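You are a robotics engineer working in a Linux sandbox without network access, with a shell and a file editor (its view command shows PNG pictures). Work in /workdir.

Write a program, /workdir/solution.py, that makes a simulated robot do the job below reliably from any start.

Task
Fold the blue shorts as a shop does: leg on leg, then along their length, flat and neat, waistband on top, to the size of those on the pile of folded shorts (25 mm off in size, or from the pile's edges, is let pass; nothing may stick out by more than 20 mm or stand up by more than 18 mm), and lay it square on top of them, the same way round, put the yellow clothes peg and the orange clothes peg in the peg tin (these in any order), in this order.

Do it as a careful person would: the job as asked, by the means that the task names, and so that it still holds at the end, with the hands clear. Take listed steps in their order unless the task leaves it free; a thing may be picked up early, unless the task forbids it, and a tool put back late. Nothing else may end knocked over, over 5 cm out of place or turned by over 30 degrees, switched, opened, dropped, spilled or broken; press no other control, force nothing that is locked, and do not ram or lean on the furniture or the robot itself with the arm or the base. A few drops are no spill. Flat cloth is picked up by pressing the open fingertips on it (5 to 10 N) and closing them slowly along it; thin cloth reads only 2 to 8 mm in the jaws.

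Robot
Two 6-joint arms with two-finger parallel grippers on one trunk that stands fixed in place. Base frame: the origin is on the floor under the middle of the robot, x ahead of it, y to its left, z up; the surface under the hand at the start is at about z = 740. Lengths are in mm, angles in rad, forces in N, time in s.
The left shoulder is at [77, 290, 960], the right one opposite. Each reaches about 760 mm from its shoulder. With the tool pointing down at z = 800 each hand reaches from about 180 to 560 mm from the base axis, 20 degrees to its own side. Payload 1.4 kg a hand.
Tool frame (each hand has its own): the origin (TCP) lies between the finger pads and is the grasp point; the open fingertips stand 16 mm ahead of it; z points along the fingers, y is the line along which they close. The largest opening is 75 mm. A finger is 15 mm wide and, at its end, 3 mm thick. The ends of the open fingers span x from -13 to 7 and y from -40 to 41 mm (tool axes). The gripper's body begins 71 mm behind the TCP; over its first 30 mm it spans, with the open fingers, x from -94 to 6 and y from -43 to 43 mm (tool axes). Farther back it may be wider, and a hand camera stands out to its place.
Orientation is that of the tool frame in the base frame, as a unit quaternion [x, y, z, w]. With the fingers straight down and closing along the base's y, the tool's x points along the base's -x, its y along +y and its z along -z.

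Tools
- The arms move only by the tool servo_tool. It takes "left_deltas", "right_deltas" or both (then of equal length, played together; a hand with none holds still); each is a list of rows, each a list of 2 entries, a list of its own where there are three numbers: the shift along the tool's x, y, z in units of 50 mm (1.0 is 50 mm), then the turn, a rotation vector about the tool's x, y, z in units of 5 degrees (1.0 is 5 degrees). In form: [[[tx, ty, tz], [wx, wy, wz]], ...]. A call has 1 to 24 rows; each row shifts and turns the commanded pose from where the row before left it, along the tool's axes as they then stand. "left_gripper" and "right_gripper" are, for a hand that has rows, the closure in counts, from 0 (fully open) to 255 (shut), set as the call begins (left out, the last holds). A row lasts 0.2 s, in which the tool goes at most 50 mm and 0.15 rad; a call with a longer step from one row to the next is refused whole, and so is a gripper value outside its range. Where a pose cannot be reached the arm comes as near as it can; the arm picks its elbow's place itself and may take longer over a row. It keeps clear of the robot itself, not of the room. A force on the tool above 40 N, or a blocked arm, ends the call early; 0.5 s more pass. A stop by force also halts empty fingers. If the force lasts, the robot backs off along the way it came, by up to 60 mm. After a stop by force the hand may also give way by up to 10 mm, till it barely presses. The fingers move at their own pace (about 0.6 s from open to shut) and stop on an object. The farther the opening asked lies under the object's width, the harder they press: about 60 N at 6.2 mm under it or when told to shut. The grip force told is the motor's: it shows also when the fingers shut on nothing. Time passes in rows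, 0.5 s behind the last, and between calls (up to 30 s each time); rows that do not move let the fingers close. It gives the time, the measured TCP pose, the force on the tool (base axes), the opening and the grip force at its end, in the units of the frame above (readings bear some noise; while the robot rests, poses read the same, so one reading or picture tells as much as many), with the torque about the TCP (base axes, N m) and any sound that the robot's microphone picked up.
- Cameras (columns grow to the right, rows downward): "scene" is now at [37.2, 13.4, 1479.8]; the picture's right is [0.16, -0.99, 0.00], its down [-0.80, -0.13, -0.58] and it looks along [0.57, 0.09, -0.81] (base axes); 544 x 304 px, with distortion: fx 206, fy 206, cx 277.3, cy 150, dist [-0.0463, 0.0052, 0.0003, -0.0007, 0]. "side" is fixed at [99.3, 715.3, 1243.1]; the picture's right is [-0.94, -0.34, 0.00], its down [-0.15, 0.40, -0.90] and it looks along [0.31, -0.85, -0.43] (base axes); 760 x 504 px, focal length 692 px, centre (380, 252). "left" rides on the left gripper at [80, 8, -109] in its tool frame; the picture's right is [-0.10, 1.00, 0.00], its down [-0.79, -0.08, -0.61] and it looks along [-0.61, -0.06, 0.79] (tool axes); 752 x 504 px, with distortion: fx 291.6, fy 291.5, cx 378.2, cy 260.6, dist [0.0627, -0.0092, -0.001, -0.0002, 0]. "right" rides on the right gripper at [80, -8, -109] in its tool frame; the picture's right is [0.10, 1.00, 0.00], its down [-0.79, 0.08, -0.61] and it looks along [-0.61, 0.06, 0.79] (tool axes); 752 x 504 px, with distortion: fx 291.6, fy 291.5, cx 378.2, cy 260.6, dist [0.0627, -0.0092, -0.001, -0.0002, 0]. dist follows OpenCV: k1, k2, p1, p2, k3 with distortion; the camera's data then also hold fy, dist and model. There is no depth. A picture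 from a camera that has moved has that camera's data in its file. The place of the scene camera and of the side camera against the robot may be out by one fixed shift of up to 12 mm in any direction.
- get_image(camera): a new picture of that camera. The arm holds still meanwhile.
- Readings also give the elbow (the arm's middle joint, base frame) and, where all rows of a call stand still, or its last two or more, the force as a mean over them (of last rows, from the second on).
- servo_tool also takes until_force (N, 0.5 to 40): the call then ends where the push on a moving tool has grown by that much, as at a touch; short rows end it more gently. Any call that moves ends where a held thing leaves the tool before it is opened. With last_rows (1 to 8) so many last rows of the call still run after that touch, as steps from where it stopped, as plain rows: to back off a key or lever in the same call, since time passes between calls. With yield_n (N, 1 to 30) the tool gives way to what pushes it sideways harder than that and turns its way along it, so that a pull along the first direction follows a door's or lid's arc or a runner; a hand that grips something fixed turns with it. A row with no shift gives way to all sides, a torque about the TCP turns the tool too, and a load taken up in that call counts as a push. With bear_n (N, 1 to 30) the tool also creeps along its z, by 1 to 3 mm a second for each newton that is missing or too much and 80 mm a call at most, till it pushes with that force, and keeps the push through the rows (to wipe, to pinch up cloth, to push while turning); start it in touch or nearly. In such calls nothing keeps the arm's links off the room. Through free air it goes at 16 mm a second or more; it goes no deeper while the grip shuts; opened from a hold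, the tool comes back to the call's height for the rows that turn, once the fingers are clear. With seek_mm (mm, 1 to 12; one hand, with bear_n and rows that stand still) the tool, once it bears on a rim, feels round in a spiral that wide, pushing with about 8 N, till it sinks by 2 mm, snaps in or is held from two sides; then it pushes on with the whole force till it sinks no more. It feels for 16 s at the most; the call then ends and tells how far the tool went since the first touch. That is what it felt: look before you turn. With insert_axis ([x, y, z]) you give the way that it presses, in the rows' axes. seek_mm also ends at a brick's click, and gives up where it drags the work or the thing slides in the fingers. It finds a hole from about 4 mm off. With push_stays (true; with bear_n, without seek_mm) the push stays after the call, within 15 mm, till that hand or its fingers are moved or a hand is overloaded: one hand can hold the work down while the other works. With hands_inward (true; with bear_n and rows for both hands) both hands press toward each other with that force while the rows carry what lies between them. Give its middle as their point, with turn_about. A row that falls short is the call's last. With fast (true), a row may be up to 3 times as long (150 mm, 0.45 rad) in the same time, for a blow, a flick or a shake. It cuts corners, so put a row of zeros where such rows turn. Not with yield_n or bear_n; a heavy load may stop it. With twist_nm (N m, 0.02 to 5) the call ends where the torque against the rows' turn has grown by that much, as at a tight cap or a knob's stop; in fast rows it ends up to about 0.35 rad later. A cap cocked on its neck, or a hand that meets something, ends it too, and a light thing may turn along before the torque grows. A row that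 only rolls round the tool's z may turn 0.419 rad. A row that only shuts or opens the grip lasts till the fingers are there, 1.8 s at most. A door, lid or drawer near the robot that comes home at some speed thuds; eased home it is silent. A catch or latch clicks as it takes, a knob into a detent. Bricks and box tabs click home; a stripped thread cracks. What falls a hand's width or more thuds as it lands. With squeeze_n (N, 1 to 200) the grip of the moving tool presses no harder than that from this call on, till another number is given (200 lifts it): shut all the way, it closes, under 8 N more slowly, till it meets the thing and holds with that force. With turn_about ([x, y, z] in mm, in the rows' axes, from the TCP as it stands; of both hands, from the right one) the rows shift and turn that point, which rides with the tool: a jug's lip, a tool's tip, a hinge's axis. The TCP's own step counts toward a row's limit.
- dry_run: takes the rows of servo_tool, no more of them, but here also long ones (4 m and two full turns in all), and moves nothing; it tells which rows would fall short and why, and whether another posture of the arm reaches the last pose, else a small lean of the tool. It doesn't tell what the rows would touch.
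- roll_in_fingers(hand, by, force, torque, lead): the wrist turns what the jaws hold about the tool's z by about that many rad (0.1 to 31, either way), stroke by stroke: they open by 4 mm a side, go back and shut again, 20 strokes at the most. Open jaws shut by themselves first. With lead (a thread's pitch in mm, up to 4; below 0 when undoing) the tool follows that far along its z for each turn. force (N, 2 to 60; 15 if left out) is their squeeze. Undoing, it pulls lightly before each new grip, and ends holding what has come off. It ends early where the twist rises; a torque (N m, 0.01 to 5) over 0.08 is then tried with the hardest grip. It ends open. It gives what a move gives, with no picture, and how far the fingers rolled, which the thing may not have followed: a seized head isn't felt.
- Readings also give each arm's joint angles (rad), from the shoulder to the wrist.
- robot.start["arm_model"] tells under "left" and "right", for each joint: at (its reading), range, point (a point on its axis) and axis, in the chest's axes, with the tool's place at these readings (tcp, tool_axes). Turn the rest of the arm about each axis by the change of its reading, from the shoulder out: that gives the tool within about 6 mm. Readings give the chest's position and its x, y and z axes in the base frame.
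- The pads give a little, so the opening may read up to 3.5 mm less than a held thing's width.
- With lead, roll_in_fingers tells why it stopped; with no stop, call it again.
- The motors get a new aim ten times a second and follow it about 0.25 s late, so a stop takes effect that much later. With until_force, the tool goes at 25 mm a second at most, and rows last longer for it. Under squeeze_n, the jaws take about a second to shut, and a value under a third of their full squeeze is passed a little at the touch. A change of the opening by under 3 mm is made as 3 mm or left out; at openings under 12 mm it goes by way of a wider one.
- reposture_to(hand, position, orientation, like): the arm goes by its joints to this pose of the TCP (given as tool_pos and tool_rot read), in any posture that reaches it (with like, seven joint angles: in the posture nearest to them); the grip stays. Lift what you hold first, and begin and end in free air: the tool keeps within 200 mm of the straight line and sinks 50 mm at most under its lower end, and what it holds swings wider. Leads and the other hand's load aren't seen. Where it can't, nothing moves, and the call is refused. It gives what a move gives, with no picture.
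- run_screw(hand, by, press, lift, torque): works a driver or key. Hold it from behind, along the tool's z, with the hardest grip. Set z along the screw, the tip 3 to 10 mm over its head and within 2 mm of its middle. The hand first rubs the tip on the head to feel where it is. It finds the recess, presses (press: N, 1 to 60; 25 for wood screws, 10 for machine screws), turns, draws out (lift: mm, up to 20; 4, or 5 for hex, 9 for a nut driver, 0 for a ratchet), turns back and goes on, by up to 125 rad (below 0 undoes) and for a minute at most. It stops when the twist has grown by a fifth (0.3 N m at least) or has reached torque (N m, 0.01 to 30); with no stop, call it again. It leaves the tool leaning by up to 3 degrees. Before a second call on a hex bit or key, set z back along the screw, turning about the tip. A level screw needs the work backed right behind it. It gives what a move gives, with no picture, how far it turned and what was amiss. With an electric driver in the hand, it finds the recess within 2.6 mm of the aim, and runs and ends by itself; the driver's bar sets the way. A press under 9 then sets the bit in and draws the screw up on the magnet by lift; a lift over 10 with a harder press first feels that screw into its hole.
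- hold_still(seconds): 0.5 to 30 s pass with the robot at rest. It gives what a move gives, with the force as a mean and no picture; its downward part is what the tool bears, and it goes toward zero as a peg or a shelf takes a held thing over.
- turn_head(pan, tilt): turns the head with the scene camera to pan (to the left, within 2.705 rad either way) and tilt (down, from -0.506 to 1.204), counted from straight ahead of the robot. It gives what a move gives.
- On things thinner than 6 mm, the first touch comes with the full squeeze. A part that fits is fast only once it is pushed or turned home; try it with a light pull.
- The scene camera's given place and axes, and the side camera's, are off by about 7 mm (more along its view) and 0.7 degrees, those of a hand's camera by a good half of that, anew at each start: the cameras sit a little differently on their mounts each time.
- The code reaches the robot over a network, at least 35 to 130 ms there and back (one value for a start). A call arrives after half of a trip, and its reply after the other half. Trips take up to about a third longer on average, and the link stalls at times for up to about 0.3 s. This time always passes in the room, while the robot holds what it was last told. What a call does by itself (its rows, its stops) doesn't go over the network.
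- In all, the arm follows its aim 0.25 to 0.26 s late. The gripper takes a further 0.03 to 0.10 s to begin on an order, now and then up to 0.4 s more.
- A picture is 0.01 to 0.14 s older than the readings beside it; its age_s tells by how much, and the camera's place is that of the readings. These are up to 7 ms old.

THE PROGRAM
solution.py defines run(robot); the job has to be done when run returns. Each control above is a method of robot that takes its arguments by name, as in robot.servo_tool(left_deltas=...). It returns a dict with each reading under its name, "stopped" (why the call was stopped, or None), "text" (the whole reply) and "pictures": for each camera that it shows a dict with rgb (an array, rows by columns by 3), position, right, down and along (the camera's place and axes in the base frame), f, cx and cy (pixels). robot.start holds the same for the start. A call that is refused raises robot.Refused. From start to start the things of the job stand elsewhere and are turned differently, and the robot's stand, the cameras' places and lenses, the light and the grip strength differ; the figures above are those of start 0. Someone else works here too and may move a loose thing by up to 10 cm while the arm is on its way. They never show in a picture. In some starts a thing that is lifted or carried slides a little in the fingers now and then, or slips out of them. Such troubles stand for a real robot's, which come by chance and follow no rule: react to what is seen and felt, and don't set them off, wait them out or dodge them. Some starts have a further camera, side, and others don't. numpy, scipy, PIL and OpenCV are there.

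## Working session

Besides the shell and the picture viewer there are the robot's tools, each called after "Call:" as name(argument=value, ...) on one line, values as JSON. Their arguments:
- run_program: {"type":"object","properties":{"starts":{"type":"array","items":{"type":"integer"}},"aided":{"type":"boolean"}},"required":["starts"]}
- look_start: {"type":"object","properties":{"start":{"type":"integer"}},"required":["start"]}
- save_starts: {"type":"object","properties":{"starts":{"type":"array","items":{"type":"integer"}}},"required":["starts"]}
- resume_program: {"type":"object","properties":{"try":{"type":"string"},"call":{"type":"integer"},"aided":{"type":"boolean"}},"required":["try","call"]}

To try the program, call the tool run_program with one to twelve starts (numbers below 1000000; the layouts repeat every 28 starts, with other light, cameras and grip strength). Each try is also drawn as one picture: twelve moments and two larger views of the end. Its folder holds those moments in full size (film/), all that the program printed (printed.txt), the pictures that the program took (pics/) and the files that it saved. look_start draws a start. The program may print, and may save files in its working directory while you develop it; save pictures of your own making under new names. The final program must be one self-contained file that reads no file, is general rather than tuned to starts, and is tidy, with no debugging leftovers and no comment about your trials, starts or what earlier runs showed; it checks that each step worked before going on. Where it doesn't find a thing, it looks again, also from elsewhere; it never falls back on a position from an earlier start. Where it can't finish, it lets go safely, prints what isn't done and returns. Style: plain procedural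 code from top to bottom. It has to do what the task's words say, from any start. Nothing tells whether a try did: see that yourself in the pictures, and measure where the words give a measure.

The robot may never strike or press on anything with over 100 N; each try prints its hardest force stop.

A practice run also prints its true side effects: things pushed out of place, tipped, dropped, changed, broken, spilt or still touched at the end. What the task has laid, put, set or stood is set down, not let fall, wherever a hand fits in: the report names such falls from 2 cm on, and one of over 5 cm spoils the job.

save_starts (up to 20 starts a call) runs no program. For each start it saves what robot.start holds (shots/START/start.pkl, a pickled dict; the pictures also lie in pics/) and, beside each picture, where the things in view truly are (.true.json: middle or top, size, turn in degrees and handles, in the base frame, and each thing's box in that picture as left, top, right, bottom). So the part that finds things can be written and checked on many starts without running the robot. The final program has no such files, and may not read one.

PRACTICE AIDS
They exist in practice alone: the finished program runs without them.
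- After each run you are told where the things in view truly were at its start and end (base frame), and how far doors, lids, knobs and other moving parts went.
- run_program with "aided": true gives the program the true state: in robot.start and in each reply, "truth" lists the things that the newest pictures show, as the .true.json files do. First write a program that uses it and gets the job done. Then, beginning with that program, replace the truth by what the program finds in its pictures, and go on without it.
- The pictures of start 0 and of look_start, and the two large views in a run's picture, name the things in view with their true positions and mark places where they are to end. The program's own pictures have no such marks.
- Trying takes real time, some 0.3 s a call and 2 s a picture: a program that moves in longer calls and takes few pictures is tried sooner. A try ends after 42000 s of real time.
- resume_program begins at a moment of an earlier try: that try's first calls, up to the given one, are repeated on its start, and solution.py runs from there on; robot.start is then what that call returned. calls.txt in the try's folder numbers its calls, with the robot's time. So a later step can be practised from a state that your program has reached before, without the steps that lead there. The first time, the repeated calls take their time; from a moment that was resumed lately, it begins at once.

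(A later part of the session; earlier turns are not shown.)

View /workdir/view/u062.png

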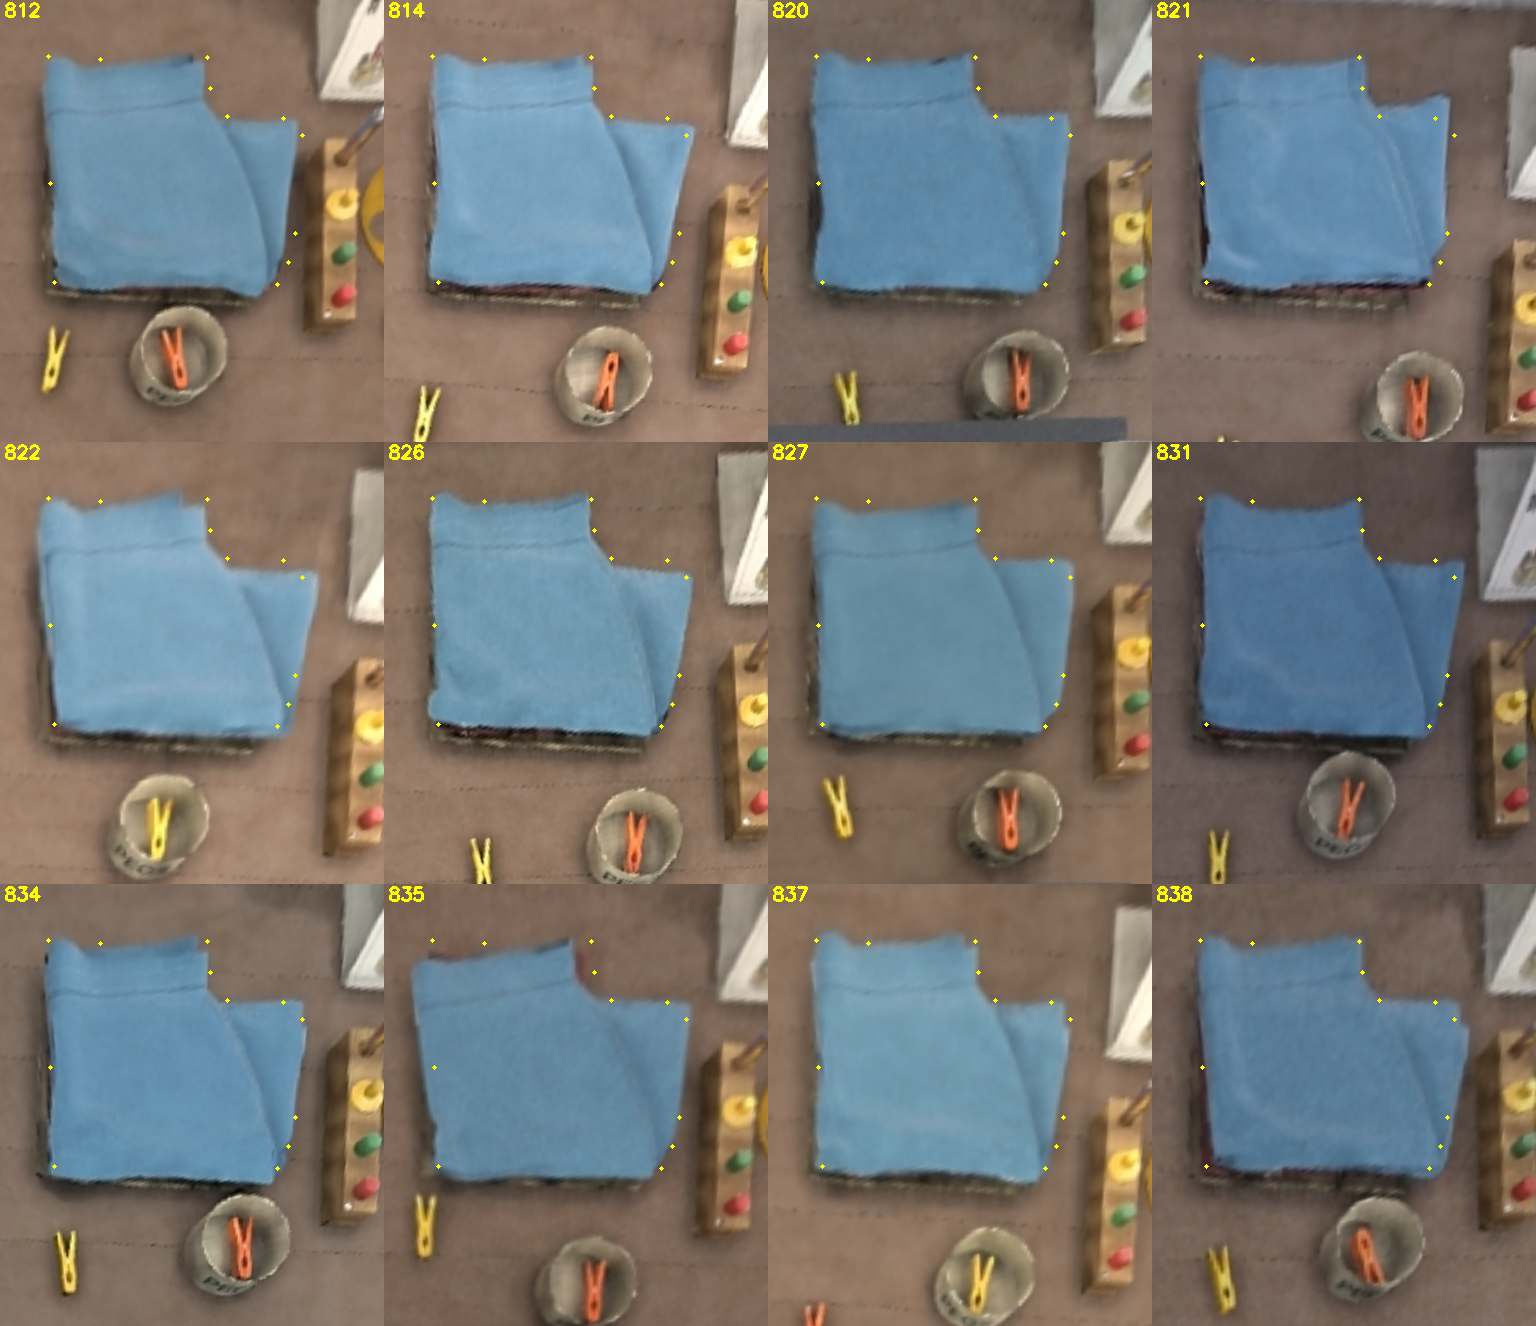

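```bash
cd /workdir; cmp solution.py dev/sol_062.py && echo same; wc solution.py; cat solution.py
```

```text
same
  995  5869 44672 solution.py
"""Fold the blue shorts, lay them on the pile, then put both clothes pegs in the tin.

Lengths are in mm and angles in degrees. A hand's pose is (fingertip point, rotation matrix).
A flat thing's frame is (x, y, heading); within it u runs away from the robot and v to the left.
"""
import re

import cv2
import numpy as np
from scipy.optimize import least_squares
from scipy.spatial.transform import Rotation, Slerp

LEFT, RIGHT = HANDS = ('left', 'right')
TIP = np.array([0, 0, 14.0])
ARM_BASE = {LEFT: np.array([60, 300, 960.0]), RIGHT: np.array([60, -300, 960.0])}
JOINT_LOW = np.array([-1.536, 0.035, -1.536, 0.035, -2.059])
JOINT_HIGH = np.array([2.059, 3.054, 1.536, 3.107, 2.059])
HEAD_VIEWS = ((0.3, 1.05), (-0.25, 1.1), (0.6, 0.95))
TABLE_AREA = (120, 1000, -700, 800)

TABLE_Z, CLOTH_Z, HALVED_Z, PILE_EDGE_Z, PILE_Z, RIM_Z, PLATFORM_Z = 740, 744, 748, 766, 772, 790, 860
TIN_RADIUS, PEG_LENGTH = 52, 76
# Outlines: the shorts from the middle of the hem line, the pile from its near left corner.
LEG = [(187, 0), (172, 14), (150, 20), (0, 36), (0, 316), (170, 299), (190, 286), (260, 275),
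       (300, 264), (340, 248), (380, 230), (435, 200), (484, 195), (477, 0)]
FLAT_SHORTS = LEG + [(u, -v) for u, v in LEG[-2:0:-1]]
LEG_ON_LEG = [(u, -v) for u, v in LEG]
PILE = [(1, -5), (120, 0), (273, 2), (269, -60), (272, -188), (235, -192), (201, -212), (199, -280),
        (178, -303), (60, -294), (25, -286), (-1, -272)]
FOLD_U = 210  # from the hem to the cross fold
FLAP_LENGTH = 250  # from the fingertips to the waistband's edge, once laid out
# The swing that lays the hanging shorts out: (u from the farthest hold, height over the pile), 0.2 s apart.
SWING = ((-56, 361), (-129, 337), (-258, 356), (-165, 352), (-53, 359), (-5, 238), (-11, 104), (-45, 72))

state = {}


class Failed(Exception):
    """A step could not be done."""


# ---------------------------------------------------------------- geometry

def turn(axis, angle):
    return Rotation.from_euler(axis, angle, degrees=True).as_matrix()


def downward(heading, tilt=0):
    """Fingers down, leaning by tilt toward heading; the camera is on the opposite side."""
    return turn('z', heading) @ turn('y', 180 - tilt)


def point(frame, u, v, z):
    return np.array([frame[0], frame[1], z]) + turn('z', frame[2]) @ [u, v, 0]


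def within(frame, points):
    """The (u, v) of base-frame points."""
    return (np.asarray(points)[..., :2] - frame[:2]) @ turn('z', frame[2])[:2, :2]


def reachable(hand, pose, stretch=495):
    """Whether the arm takes this pose: off its joint limits, not folded shut, and with the wrist within stretch."""
    tip, rot = pose
    wrist = tip - 180.3 * rot[:, 2] - 44.1 * rot[:, 0] - ARM_BASE[hand]
    out = np.array([*wrist[:2], 0]) / np.hypot(*wrist[:2])
    pitch = (np.arctan2(rot[:, 2] @ out, rot[2, 2]) + np.pi / 2) % (2 * np.pi) - np.pi / 2
    r, z = wrist @ out - 20 - 74 * np.sin(pitch), wrist[2] - 74 * np.cos(pitch)
    if not 150 < np.hypot(r, z) <= stretch:
        return False
    upper, lower = 264, 252.2
    bend = np.arccos((r * r + z * z - upper ** 2 - lower ** 2) / (2 * upper * lower))
    shoulder = np.arctan2(r, z) - np.arctan2(lower * np.sin(bend), upper + lower * np.cos(bend))
    elbow = bend + np.arctan2(60, 245)
    swivel = np.arccos(np.clip(np.cross(out, rot[:, 2])[2], -1, 1))
    across = np.cos(pitch) * out - [0, 0, np.sin(pitch)]
    roll = np.arctan2(rot[:, 0] @ np.cross(rot[:, 2], across), rot[:, 0] @ across)
    joints = np.array([shoulder, elbow, pitch - shoulder - elbow, swivel, roll])
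    return bool(((joints > JOINT_LOW + 0.05) & (joints < JOINT_HIGH - 0.05)).all())


def leaning(hand, tip, heading):
    """The most upright rotation with this heading in which the hand reaches the point."""
    out = np.degrees(np.arctan2(*(tip - ARM_BASE[hand])[1::-1]))
    for lean in range(0, 65, 5):
        rot = turn('z', out) @ turn('y', -lean) @ turn('z', -out) @ downward(heading)
        if reachable(hand, (tip, rot), 490):
            break
    return rot


# ---------------------------------------------------------------- moving

def read(hand):
    """The hand's pose as its motors tell it."""
    rot = Rotation.from_quat(state['reading'][hand + '_tool_rot']).as_matrix()
    return np.array(state['reading'][hand + '_tool_pos']) + rot @ TIP, rot


def as_true(hand, pose):
    offset, skew = state['hand error'][hand]
    return pose[0] + offset, pose[1] @ skew


def as_read(hand, pose):
    offset, skew = state['hand error'][hand]
    return pose[0] - offset, pose[1] @ skew.T


def fingertips(hand):
    return as_true(hand, read(hand))[0]


def opening(hand):
    return state['reading'][hand + '_grip_width']


def apart(a, b):
    """Distance and angle (rad) between two poses."""
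    shift = max(np.linalg.norm(b[0] - a[0]), np.linalg.norm(b[0] - a[0] - (b[1] - a[1]) @ TIP))
    return shift, Rotation.from_matrix(a[1].T @ b[1]).magnitude()


def rows_along(start, poses):
    rows = []
    for (p, r), (q, s) in zip([start] + poses, poses):
        shift = r.T @ (q - s @ TIP - p + r @ TIP)
        spin = Rotation.from_matrix(r.T @ s).as_rotvec(degrees=True)
        rows.append([(shift / 50).tolist(), (spin / 5).tolist()])
    return rows


def row_poses(paths, step):
    """Each hand's aims on the way through its poses, at most step mm apart."""
    step_angle = min(0.44, step * 0.003) if step > 50 else 0.145
    poses = {hand: [state['aim'][hand]] for hand in paths}
    for goals in zip(*paths.values()):
        goals = [as_read(hand, goal) for hand, goal in zip(paths, goals)]
        gaps = [apart(poses[hand][-1], goal) for hand, goal in zip(paths, goals)]
        count = int(max(max(d / step, a / step_angle) for d, a in gaps)) + 1
        for hand, (q, s) in zip(paths, goals):
            p, r = poses[hand][-1]
            rotations = Slerp([0, count], Rotation.from_matrix([r, s]))
            poses[hand] += [(p + (q - p) * k / count, rotations(k).as_matrix()) for k in range(1, count + 1)]
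    return {hand: poses[hand][1:] for hand in paths}


def deltas(poses):
    return {hand + '_deltas': rows_along(state['aim'][hand], poses[hand][:24]) for hand in poses}


def follow(paths, step=30, grip=None, **options):
    """Lead each hand through its poses. False if the robot stopped or fell short, which ends a call."""
    poses = row_poses(paths, step)
    if step > 50:
        options['fast'] = True
    if grip is not None:
        options.update({hand + '_gripper': int(round(255 * (1 - min(grip, 75) / 75))) for hand in paths})
    while all(poses.values()):
        reply = state['reading'] = state['robot'].servo_tool(**deltas(poses), **options)
        short = re.findall(r'(\w+) hand out of reach.*?row (\d+).*?short by ([\d.]+) mm and ([\d.]+)', reply['text'])
        rows = min([24] + [int(row) for _, row, _, _ in short])
        far_off = [hand for hand, _, mm, rad in short if float(mm) > 15 or float(rad) > 0.06]
        for hand in paths:
            state['aim'][hand] = read(hand) if reply['stopped'] or hand in far_off else poses[hand][:rows][-1]
            poses[hand] = poses[hand][rows:]
        if reply['stopped'] or short:
            print('Move cut short:', reply['stopped'] or 'out of reach')
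            return False
    return True


def go(goals, step=30, **options):
    return follow({hand: [pose] for hand, pose in goals.items()}, step, **options)


def aim_of(hand, shifted_by=0):
    tip, rot = as_true(hand, state['aim'][hand])
    return tip + shifted_by, rot


def shift(hands, by, step=20, **options):
    return go({hand: aim_of(hand, by) for hand in hands}, step, **options)


def set_fingers(hands, width, **options):
    shift(hands, 0, grip=width, **options)


def settle(hand, goal, tries=1):
    """The soft arm rests off its aim: move the aim until the fingertips are at the goal."""
    for _ in range(tries):
        error = goal - fingertips(hand)
        if np.linalg.norm(error) > 2.5:
            shift([hand], np.clip(error, -25, 25), 8)


def come_down_to(goals):
    """Reach the goals from above, so that the joints' friction does not bend the further way down."""
    for attempt in range(4):
        errors = {hand: goal - fingertips(hand) for hand, goal in goals.items()}
        aims = {hand: aim_of(hand, error) for hand, error in errors.items() if not attempt or np.hypot(*error[:2]) > 3}
        if aims:
            follow({hand: [(p + [0, 0, 35], r), (p, r)] for hand, (p, r) in aims.items()}, 12)


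def stand_aside(hands=HANDS):
    """Take the hands out of the scene camera's view of the table."""
    aside = {LEFT: (np.array([300, 480, 950.0]), downward(45)),
             RIGHT: (np.array([220, -520, 1000.0]), downward(20, 10))}
    state['hand error'].update({hand: (np.zeros(3), np.eye(3)) for hand in hands})
    follow({hand: [aside[hand]] * 3 for hand in hands}, 100)
    for hand in hands:
        if np.any(np.array(apart(aside[hand], read(hand))) > (25, 0.1)):
            tip, rot = aside[hand]
            state['reading'] = state['robot'].reposture_to(hand=hand, position=(tip - rot @ TIP).tolist(),
                                                           orientation=Rotation.from_matrix(rot).as_quat().tolist())
            state['aim'][hand] = aside[hand]


def press(poses, width, depth):
    """Set the open fingertips on the cloth and aim depth below it, which presses with about 10 N."""
    go({hand: (p + [0, 0, 50], r) for hand, (p, r) in poses.items()}, grip=width)
    come_down_to({hand: p + [0, 0, 20] for hand, (p, _) in poses.items()})
    go({hand: aim_of(hand, [0, 0, p[2] - depth - fingertips(hand)[2]]) for hand, (p, _) in poses.items()}, 15)


def lift_off(hand, height):
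    """Slacken the pressing arm before it rises, or it would drag the cloth along."""
    follow({hand: [(fingertips(hand) + [0, 0, up], aim_of(hand)[1]) for up in (0, height)]}, 20)


def pinch(hands):
    """Close slowly along the cloth, then hold it firmly."""
    set_fingers(hands, 0, squeeze_n=5)
    set_fingers(hands, 0, squeeze_n=200)


# ---------------------------------------------------------------- pictures

def corrected(picture, camera):
    """The picture with its camera's place corrected and its colours balanced on the robot's own grey."""
    axes = np.array([picture['right'], picture['down'], picture['along']])
    error = state['camera error'][camera]
    position = picture['position'] + (error if camera == 'scene' else error @ axes)
    rgb = picture['rgb'].astype(np.float32) + 1
    picture = dict(picture, rgb=rgb, position=position, axes=axes)
    grey = top_view(picture, PLATFORM_Z, (70, 150, -200, 200), 4.0)[0] if camera == 'scene' else rgb[400:480, 300:450]
    warmth, yellowness = tints(grey)
    rgb *= np.exp([-np.nanmedian(warmth), 0, np.nanmedian(yellowness) + 0.03])
    table = coloured(rgb, 'table') > 0
    rgb *= 100 / (np.median(rgb[..., 1][table]) if table.mean() > 0.03 else 105)
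    return picture


def look(camera):
    return corrected(state['robot'].get_image(camera=camera)['pictures'][camera], camera)


def pixel(picture, points):
    x, y, depth = np.moveaxis((points - picture['position']) @ picture['axes'].T, -1, 0)
    x, y = x / np.maximum(depth, 1), y / np.maximum(depth, 1)
    k1, k2, p1, p2, k3 = picture.get('dist', np.zeros(5))
    r2 = x * x + y * y
    gain = 1 + k1 * r2 + k2 * r2 ** 2 + k3 * r2 ** 3
    column = picture['f'] * (x * gain + 2 * p1 * x * y + p2 * (r2 + 2 * x * x)) + picture['cx']
    row = picture.get('fy', picture['f']) * (y * gain + 2 * p2 * x * y + p1 * (r2 + 2 * y * y)) + picture['cy']
    return np.where(((r2 < 3.2) & (depth > 1))[..., None], np.stack([column, row], -1), -9)


def top_view(picture, z, area, step, frame=(0, 0, 0)):
    """The colours (NaN where unseen) and the (u, v) of a grid on the level plane at z."""
    u, v = np.meshgrid(np.arange(area[0], area[1], step), np.arange(area[2], area[3], step), indexing='ij')
    points = np.dstack([u, v, 0 * u]) @ turn('z', frame[2]).T + [frame[0], frame[1], z]
    pixels = pixel(picture, points).astype(np.float32)
    return cv2.remap(picture['rgb'], pixels, None, cv2.INTER_LINEAR, borderValue=[np.nan] * 3), np.dstack([u, v])


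def around(place, radius):
    return place[0] - radius, place[0] + radius, place[1] - radius, place[1] + radius


def tints(rgb):
    return np.log(rgb[..., 0] / rgb[..., 1]), np.log(rgb[..., 1] / rgb[..., 2])


def coloured(rgb, colour):
    """Which pixels have the colour."""
    warmth, yellowness = tints(rgb)
    tests = {'blue': (warmth < -0.09) & (warmth + yellowness < -0.2),
             'red': (warmth > 0.32) & (yellowness < 0.2),
             'yellow': (warmth < 0.33) & (yellowness > 0.4),
             'orange': (warmth > 0.4) & (yellowness > 0.2),
             'tin': (abs(warmth - 0.04) < 0.06) & (abs(yellowness - 0.17) < 0.11) & (rgb[..., 1] > 60),
             'robot': (abs(warmth + 0.02) < 0.08) & (abs(yellowness + 0.03) < 0.09) & (rgb[..., 1] < 110),
             'table': (abs(warmth - 0.18) < 0.07) & (abs(yellowness - 0.13) < 0.1)}
    return (tests[colour] & (rgb.max(-1) > 20)).astype(np.uint8)


def patches(mask):
    """The mask's outer contours as (row, column) arrays, the largest first."""
    contours = cv2.findContours(mask, cv2.RETR_EXTERNAL, cv2.CHAIN_APPROX_NONE)[0]
    return [c[:, 0, ::-1] for c in sorted(contours, key=cv2.contourArea, reverse=True)]


# ---------------------------------------------------------------- finding things

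def cloth_edge(picture, colour, z, area=TABLE_AREA, step=2.0):
    """Points round the largest patch of the colour, and which of them are its real edge."""
    rgb, xy = top_view(picture, z, area, step)
    found = patches(cv2.morphologyEx(coloured(rgb, colour), cv2.MORPH_OPEN, np.ones((3, 3))))
    if not found:
        return np.zeros((0, 2)), np.zeros(0, bool)
    hidden = cv2.morphologyEx(coloured(rgb, 'robot') | np.isnan(rgb[..., 0]), cv2.MORPH_OPEN, np.ones((5, 5)))
    cells = tuple(found[0][::2].T)
    return xy[cells], cv2.dilate(hidden, np.ones((7, 7)))[cells] == 0


def off_outline(points, outline):
    corners = np.array(outline, float)
    sides = np.roll(corners, -1, 0) - corners
    offsets = points[:, None] - corners
    along = np.clip((offsets * sides).sum(-1) / (sides * sides).sum(-1), 0, 1)
    return np.linalg.norm(offsets - along[..., None] * sides, axis=-1).min(1)


def find_cloth(picture, colour, z, outline, free_scale=False):
    """Frame, scale and edge points of the cloth with this outline, or None."""
    edge, real = cloth_edge(picture, colour, z)
    if real.sum() < 120:
        return None

    def gaps(q):
        return off_outline(within(q, edge[real]) / (q[3] / 500 if free_scale else 1), outline)

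    q = np.array([*(edge.min(0) + edge.max(0) - np.min(outline, 0) - np.max(outline, 0)) / 2, 0, 500])
    for tolerance in (20, 4):
        q = least_squares(gaps, q, loss='cauchy', f_scale=tolerance, x_scale=[1, 1, 0.2, 1], max_nfev=40).x
< truncated lines 342-662 >
...(fold, tilt, hands):
    """Gather both legs in each of the hands. The opening tells one leg from two; with one, try farther in."""
    for attempts_left in (3, 2, 1, 0):
        spots = holding(fold, 0, HALVED_Z - 2, 0, tilt)
        press({hand: spots[hand] for hand in hands}, 75, 13)
        for hand in hands:
            missing = 9 - state['reading'][hand + '_wrist_force'][2]
            if missing > 1:
                shift([hand], np.array([0, 0, -min(3 * missing, 18)]))
        pinch(hands)
        hands = [hand for hand in hands if opening(hand) < 5.5]
        if not hands or not attempts_left:
            break
        set_fingers(hands, 75)
        for hand in hands:
            state['grips'][hand] += {LEFT: -10, RIGHT: 14}[hand]
    if min(map(opening, HANDS)) < 1:
        raise Failed('cannot pinch the shorts across')


def lift_halved_shorts(pile):
    """Lift them by their cross fold, so that waist and hem hang down side by side."""
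    frame, _, edge = search(find_halved_shorts, 'the shorts lying leg on leg')
    outline = cv2.approxPolyDP(edge.astype(np.float32), 2, True)[:, 0]
    local = within(frame, edge)
    crease = np.median(local[(abs(local[:, 0] - 225) < 25) & (local[:, 1] > -100), 1])
    fold = np.array([*point(frame, FOLD_U, crease, 0)[:2], frame[2]])
    state['grips'] = {LEFT: -25, RIGHT: -242}
    state['sag'] = {hand: np.zeros(3) for hand in HANDS}

    # Locate the empty hands over the pile, in the posture in which they will lay the shorts down.
    stations = [over_pile(pile, 20, z, 50, 0) for z in (890, 830)]
    if not locate_from(stations, 10, 'red', PILE_EDGE_Z, PILE, pile, (6, 6, 12)):
        print('The hand cameras did not both match the pile.')
    errors_at_pile = dict(state['hand error'])
    go(stations[0], 100)

    state['hand error'].update({hand: (np.zeros(3), np.eye(3)) for hand in HANDS})
    tilt = next((t for t in (15, 20, 25, 30) if reachable(RIGHT, holding(fold, 0, 835, 0, t)[RIGHT])), 35)
    if not locate_from([holding(fold, 0, 835, 0, tilt)], 75, 'blue', HALVED_Z, outline, np.zeros(3), (2.5, 8, 5)):
        print('The hand cameras did not both match the shorts.')
    weak = HANDS
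    for attempts_left in (2, 1, 0):
        pinch_across(fold, tilt, weak)
        # Pinching draws the hands together. Aiming them a little too far apart keeps the fold taut.
        middle = within(fold, (fingertips(LEFT) + fingertips(RIGHT)) / 2)[1]
        half = (state['grips'][LEFT] - state['grips'][RIGHT]) / 2 + 3
        state['grips'] = {LEFT: middle + half, RIGHT: middle - half}
        carry([holding(fold, 0, 800, 0, tilt), holding(fold, 0, 880, 12, tilt - 2)], 40)
        weak = [hand for hand in HANDS if opening(hand) < 4.3]
        if not weak or not attempts_left:
            break
        carry([holding(fold, 0, 760, 0, tilt)], 30)
        set_fingers(weak, 75)
    carry([holding(fold, 0, 950, 25, tilt - 5), holding(fold - [0, 110, 0], 0, 1090, 45, tilt - 15)], 40)
    state['hand error'].update(errors_at_pile)


def lay_out(pile, veer):
    """Swing the hanging ends out over the pile's far edge, then draw the fold back to its near edge.

    Holding the right hand back by veer sends the ends farther to the right.
    """
    far = within(pile, over_pile(pile, max(165, 545 - pile[0]), 962, 85)[LEFT][0])[0]

    def swung(u, height, stretch=506):
        return over_pile(pile, far + u, PILE_Z + height, np.interp(height, [70, 200, 300], [70, 85, 90]), 2, stretch)

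    ready = swung(*SWING[0])
    carry([ready] * 4, 40)
    allow_for_sag(ready, [1, 1, 1])
    # The left arm has no reach left to make up for trailing, so the right keeps level with it.
    state['sag'][RIGHT][0] -= state['sag'][LEFT][0] + veer
    state['sag'][LEFT][0] = 0
    carry([ready] * 5, 40)
    for stretch in range(506, 470, -6):
        path = [swung(u, height, stretch) for u, height in SWING[1:]]
        if 'every row is in reach' in state['robot'].dry_run(**deltas(row_poses(sagged(path), 149)))['text']:
            break
    carry(path, 149)
    for u, height, pitch in ((min(far - 50, 75), 55, 55), (28, 30, 50)):
        poses = over_pile(pile, u, PILE_Z + height, pitch)
        carry([poses], 20)
        allow_for_sag(poses, [1, 1, 1])


def blue_over_pile(pile):
    """Where the scene camera sees blue at the packet's height, and that grid's u and v."""
    rgb, uv = top_view(look('scene'), PILE_Z + 16, (-80, 420, -420, 120), 2.0, pile)
    return cv2.morphologyEx(coloured(rgb, 'blue'), cv2.MORPH_OPEN, np.ones((3, 3))) > 0, uv[:, 0, 0], uv[0, :, 1]


def measure_waistband(blue, u, v):
    """The u of its edge (median and least; the hidden lower ply adds 10 mm) and the v of its left end."""
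    left = np.percentile(np.where(blue, v, -420).max(1)[(u > 205) & (u < 245)], 70)
    edge = np.where(blue, u[:, None] + 10, -80).max(0)[abs(v - np.clip(left, -60, 60) + 95) < 70]
    return np.median(edge), edge.min(), left


def set_down(pile, waist, left):
    """Share any odd length between the pile's near and far edge, and let go. Gives the left hand's (u, v) there.

    Drawing one hand back farther than the other turns the waistband's left end onto the pile's edge.
    The right hand is pitched less, to keep its body above a tin that stands close to the pile.
    """
    extra = waist - within(pile, (fingertips(LEFT) + fingertips(RIGHT)) / 2)[0] - FLAP_LENGTH
    middle, twist = 14 - np.clip(0.7 * extra, -10, 14), np.clip(0.4 * (left + 2), -15, 15)
    down = {hand: over_pile(pile, min(u, 32), PILE_Z + 11, pitch, 5)[hand]
            for hand, u, pitch in ((LEFT, middle + twist, 48), (RIGHT, middle - twist, 38))}
    carry([down], 12)
    for _ in range(2):
        allow_for_sag(down, [1, 1, 0.3])
        carry([down], 12)
    set_fingers(HANDS, 22)
    corner = within(pile, fingertips(LEFT))
    shift(HANDS, turn('z', pile[2]) @ [-45, 0, 55], 15)
    shift(HANDS, np.array([-30, 0, 90]), 45)
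    return corner


def pat_flat(pile, corner):
    """The corner in which both folds meet stands up. Press the cloth down on either side of it."""
    for beside in ((22, 14), (-8, -35)):
        tip = point(pile, *(corner + beside), PILE_Z + 26)
        rot = leaning(LEFT, tip + [0, 0, 60], -45)
        go({LEFT: (tip + [-10, 10, 65], rot)}, 100, grip=8)
        press({LEFT: (tip, rot)}, 8, 46)
        lift_off(LEFT, 70)


def fold_onto_pile():
    pile = search(find_pile, 'the pile of folded shorts')[0]
    lift_halved_shorts(pile)
    veer = 0
    for least, leeway in ((263, 45), (252, np.inf), (-np.inf, np.inf)):
        seen = find_pile(look('scene'))
        if seen is not None and np.linalg.norm(seen[0][:2] - pile[:2]) > 15:
            pile = seen[0]
        if min(map(opening, HANDS)) < 1:
            raise Failed('the shorts slipped out of the fingers')
        lay_out(pile, veer)
        waist, shortest, left = measure_waistband(*blue_over_pile(pile))
        print(f'Laid out: waistband at {waist:.0f} (least {shortest:.0f}), left edge at {left:.0f}.')
        if min(waist, shortest + 10) > least and abs(left) < leeway:
            break
        veer += np.clip(0.8 * left, -20, 20)
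        state['sag'] = {hand: sag * [0, 1, 0] for hand, sag in state['sag'].items()}
        carry([over_pile(pile, 40, 900, 70), over_pile(pile, 40, 1080, 85)], 35)
    corner = set_down(pile, waist, left)
    stand_aside([RIGHT])
    pat_flat(pile, corner)
    stand_aside()
    waist, shortest, left = measure_waistband(*blue_over_pile(pile))
    print(f'On the pile: waistband at {waist:.0f} (least {shortest:.0f}), left edge at {left:.0f}.')
    return abs(waist - PILE[2][0]) < 25 and waist - shortest < 25 and abs(left) < 25


# ---------------------------------------------------------------- the pegs

def peg_pose(peg, z):
    """Fingers across the peg, leaning back near the platform and forward near the pile."""
    heading = (peg[2] + 90) % 180 - 90
    if peg[0] < 235:
        heading = np.clip(heading, -35, 35)
    options = [(point((*peg[:2], h), -15, 0, z), downward(h, tilt))
               for tilt in (12 if peg[0] > 320 else -6, 25) for h in (heading, heading - np.copysign(180, heading))]
    return next(((tip, rot) for tip, rot in options if reachable(RIGHT, (np.array([*tip[:2], 800]), rot))), options[0])


def holds_peg():
    """Only a peg keeps the fingers at this opening."""
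    return 10 < opening(RIGHT) < 30


def peg_view(peg, z):
    """As for the grip, but far enough ahead for the hand camera to see past the platform."""
    tip, rot = peg_pose(peg, z)
    return np.maximum(tip, [255, -np.inf, 0]), rot


def peg_ahead(picture, colour):
    """From the fingertips to the middle of the peg between them, judged by the end that the camera sees."""
    tip, rot = read(RIGHT)
    heading = np.degrees(np.arctan2(-rot[1, 0], -rot[0, 0]))
    rgb, uv = top_view(picture, tip[2] + 15, (-80, 20, -20, 20), 1.0, (*tip[:2], heading))
    along = uv[coloured(rgb, colour) > 0][:, 0]
    ahead = np.clip(np.percentile(along, 1) + PEG_LENGTH / 2, -35, 30) if len(along) > 100 else 4
    return ahead, turn('z', heading)[:, 0]


def pick_up_peg(colour, peg):
    """Gives the height of the fingertips at the grip, or None if the peg is not in the hand."""
    go({RIGHT: peg_view(peg, 880)}, 100, grip=45)
    for _ in range(4):
        go({RIGHT: peg_view(peg, 820)}, 100)
        seen = find_peg(look(RIGHT), colour, around(peg, 170), 1.0)
        if seen is None:
            return None
        peg, moved = seen, np.linalg.norm(seen[:2] - peg[:2])
        if moved < 35:
            break
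    go({RIGHT: peg_view(peg, 780)})
    seen = find_peg(look(RIGHT), colour, around(peg, 100), 1.0)
    if seen is not None and np.linalg.norm(seen[:2] - peg[:2]) > 20:
        return None
    goal = peg_pose(peg if seen is None else seen, 772)[0]
    for attempts_left in (2, 1, 0):
        settle(RIGHT, goal, 3)
        shift([RIGHT], np.array([0, 0, -36]), 8)
        ahead, direction = peg_ahead(look(RIGHT), colour)
        if ahead > -10 or not attempts_left:
            break
        goal += ahead * direction
        shift([RIGHT], np.array([0, 0, 36]))
    set_fingers([RIGHT], 0, squeeze_n=25)
    z = fingertips(RIGHT)[2]
    tip, rot = state['aim'][RIGHT]
    return z if holds_peg() and go({RIGHT: (np.array([*tip[:2], z + 42]), rot)}, 20) and holds_peg() else None


def lies_in_tin(picture, colour, tin):
    rgb, xy = top_view(picture, TABLE_Z + 14, around(tin, 50), 1.0)
    return coloured(rgb, colour)[np.linalg.norm(xy - tin, axis=-1) < 42].sum() > 250


def lower_peg(z):
    """Lower the fingertips slowly to z. Gives by how much they miss the way straight down."""
    start = fingertips(RIGHT)
    shift([RIGHT], np.array([0, 0, z - start[2]]), 3)
    return fingertips(RIGHT) - [*start[:2], z]


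def release_peg():
    """The fingers shut again on the way up, to catch on nothing."""
    set_fingers([RIGHT], 33)
    shift([RIGHT], np.array([0, 0, 35]), 8)
    shift([RIGHT], np.array([0, 0, 55]), 15, grip=7)
    set_fingers([RIGHT], 0)


def set_peg_in_tin(colour, tin, z, side):
    """Carry the peg low, lift it over the rim and let go just above the tin's floor."""
    rot = downward(0, 8 if tin[0] > 320 else -6)
    here, held = state['aim'][RIGHT]
    way = np.array([*(tin - here[:2]), 0])
    rise = here + way * max(0, 1 - 125 / np.linalg.norm(way))
    if not follow({RIGHT: [(rise, held), (np.array([*rise[:2], z + 80]), held), (np.array([*tin, z + 80]), rot)]}, 45):
        return False
    for _ in range(4):
        picture = look(RIGHT)
        seen = find_tin(picture, around(tin, 170), 1.0)
        if seen is None or not holds_peg():
            return False
        if np.linalg.norm(seen - tin) < 25:
            break
        tin = seen
        go({RIGHT: (np.array([*tin, z + 80]), rot)})
    goal = np.array([seen[0] - peg_ahead(picture, colour)[0] - 11, seen[1] + side, z + 66])
    for attempts_left in (2, 1, 0):
        come_down_to({RIGHT: goal})
        over = state['aim'][RIGHT]
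        miss = lower_peg(z + 15)
        if miss[2] < 14 or not attempts_left:
            break
        # An end of the peg has caught on the rim, which swings the soft wrist toward that end.
        go({RIGHT: over}, 15)
        goal[:2] -= np.clip(miss[0], -8, 8), (goal[1] - seen[1]) / 2
    release_peg()
    return not holds_peg() and lies_in_tin(look(RIGHT), colour, seen)


def put_peg_away(colour, side):
    for _ in range(5):
        tin = search(find_tin, 'the peg tin')
        if lies_in_tin(look('scene'), colour, tin):
            return True
        peg = search(lambda picture: find_peg(picture, colour), f'the {colour} peg')
        z = pick_up_peg(colour, peg)
        above = state['aim'][RIGHT]
        done = z is not None and set_peg_in_tin(colour, tin, z, side)
        if holds_peg():
            go({RIGHT: (above[0] + [0, 0, 40], above[1])})
            lower_peg((z or TABLE_Z) + 5)
            release_peg()
        shift([RIGHT], np.array([0, 0, max(890 - fingertips(RIGHT)[2], 0)]), 45)
        stand_aside([RIGHT])
        if done or lies_in_tin(look('scene'), colour, tin):
            return True
    return False


def pegs_in_order():
    """The peg nearer to the tin goes first, so that neither is carried over the other."""
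    picture = look('scene')
    tin, yellow, orange = find_tin(picture), find_peg(picture, 'yellow'), find_peg(picture, 'orange')
    if any(thing is None for thing in (tin, yellow, orange)):
        return 'yellow', 'orange'
    nearer = np.linalg.norm(yellow[:2] - tin) < np.linalg.norm(orange[:2] - tin)
    return ('yellow', 'orange') if nearer else ('orange', 'yellow')


# ---------------------------------------------------------------- the job

def let_go():
    """Lower whatever is still held, open the fingers and take the hands away."""
    busy = [hand for hand in HANDS if 1 < opening(hand) < 25]
    if busy:
        shift(busy, np.array([0, 0, min(0, 755 - min(fingertips(hand)[2] for hand in busy))]), until_force=18)
    set_fingers(HANDS, 35)
    shift(HANDS, np.array([0, 0, 90]))
    stand_aside()


def fold_shorts():
    for _ in range(3):
        if fold_leg_on_leg():
            return fold_onto_pile()
    return False


def carry_out(name, step, *arguments):
    try:
        print('Done:' if step(*arguments) else 'Not done:', name)
    except (Failed, state['robot'].Refused) as reason:
        print(f'Not done: {name} ({reason})')
        let_go()


def run(robot):
    state.update({'robot': robot, 'reading': robot.start, 'head': None,
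                  'camera error': {camera: np.zeros(3) for camera in ('scene', *HANDS)},
                  'hand error': {hand: (np.zeros(3), np.eye(3)) for hand in HANDS}})
    state['aim'] = {hand: read(hand) for hand in HANDS}
    stand_aside()
    carry_out('the blue shorts folded square on the pile', fold_shorts)
    for colour, side in zip(pegs_in_order(), (-10, 13)):
        carry_out(f'the {colour} peg in the tin', put_peg_away, colour, side)
```

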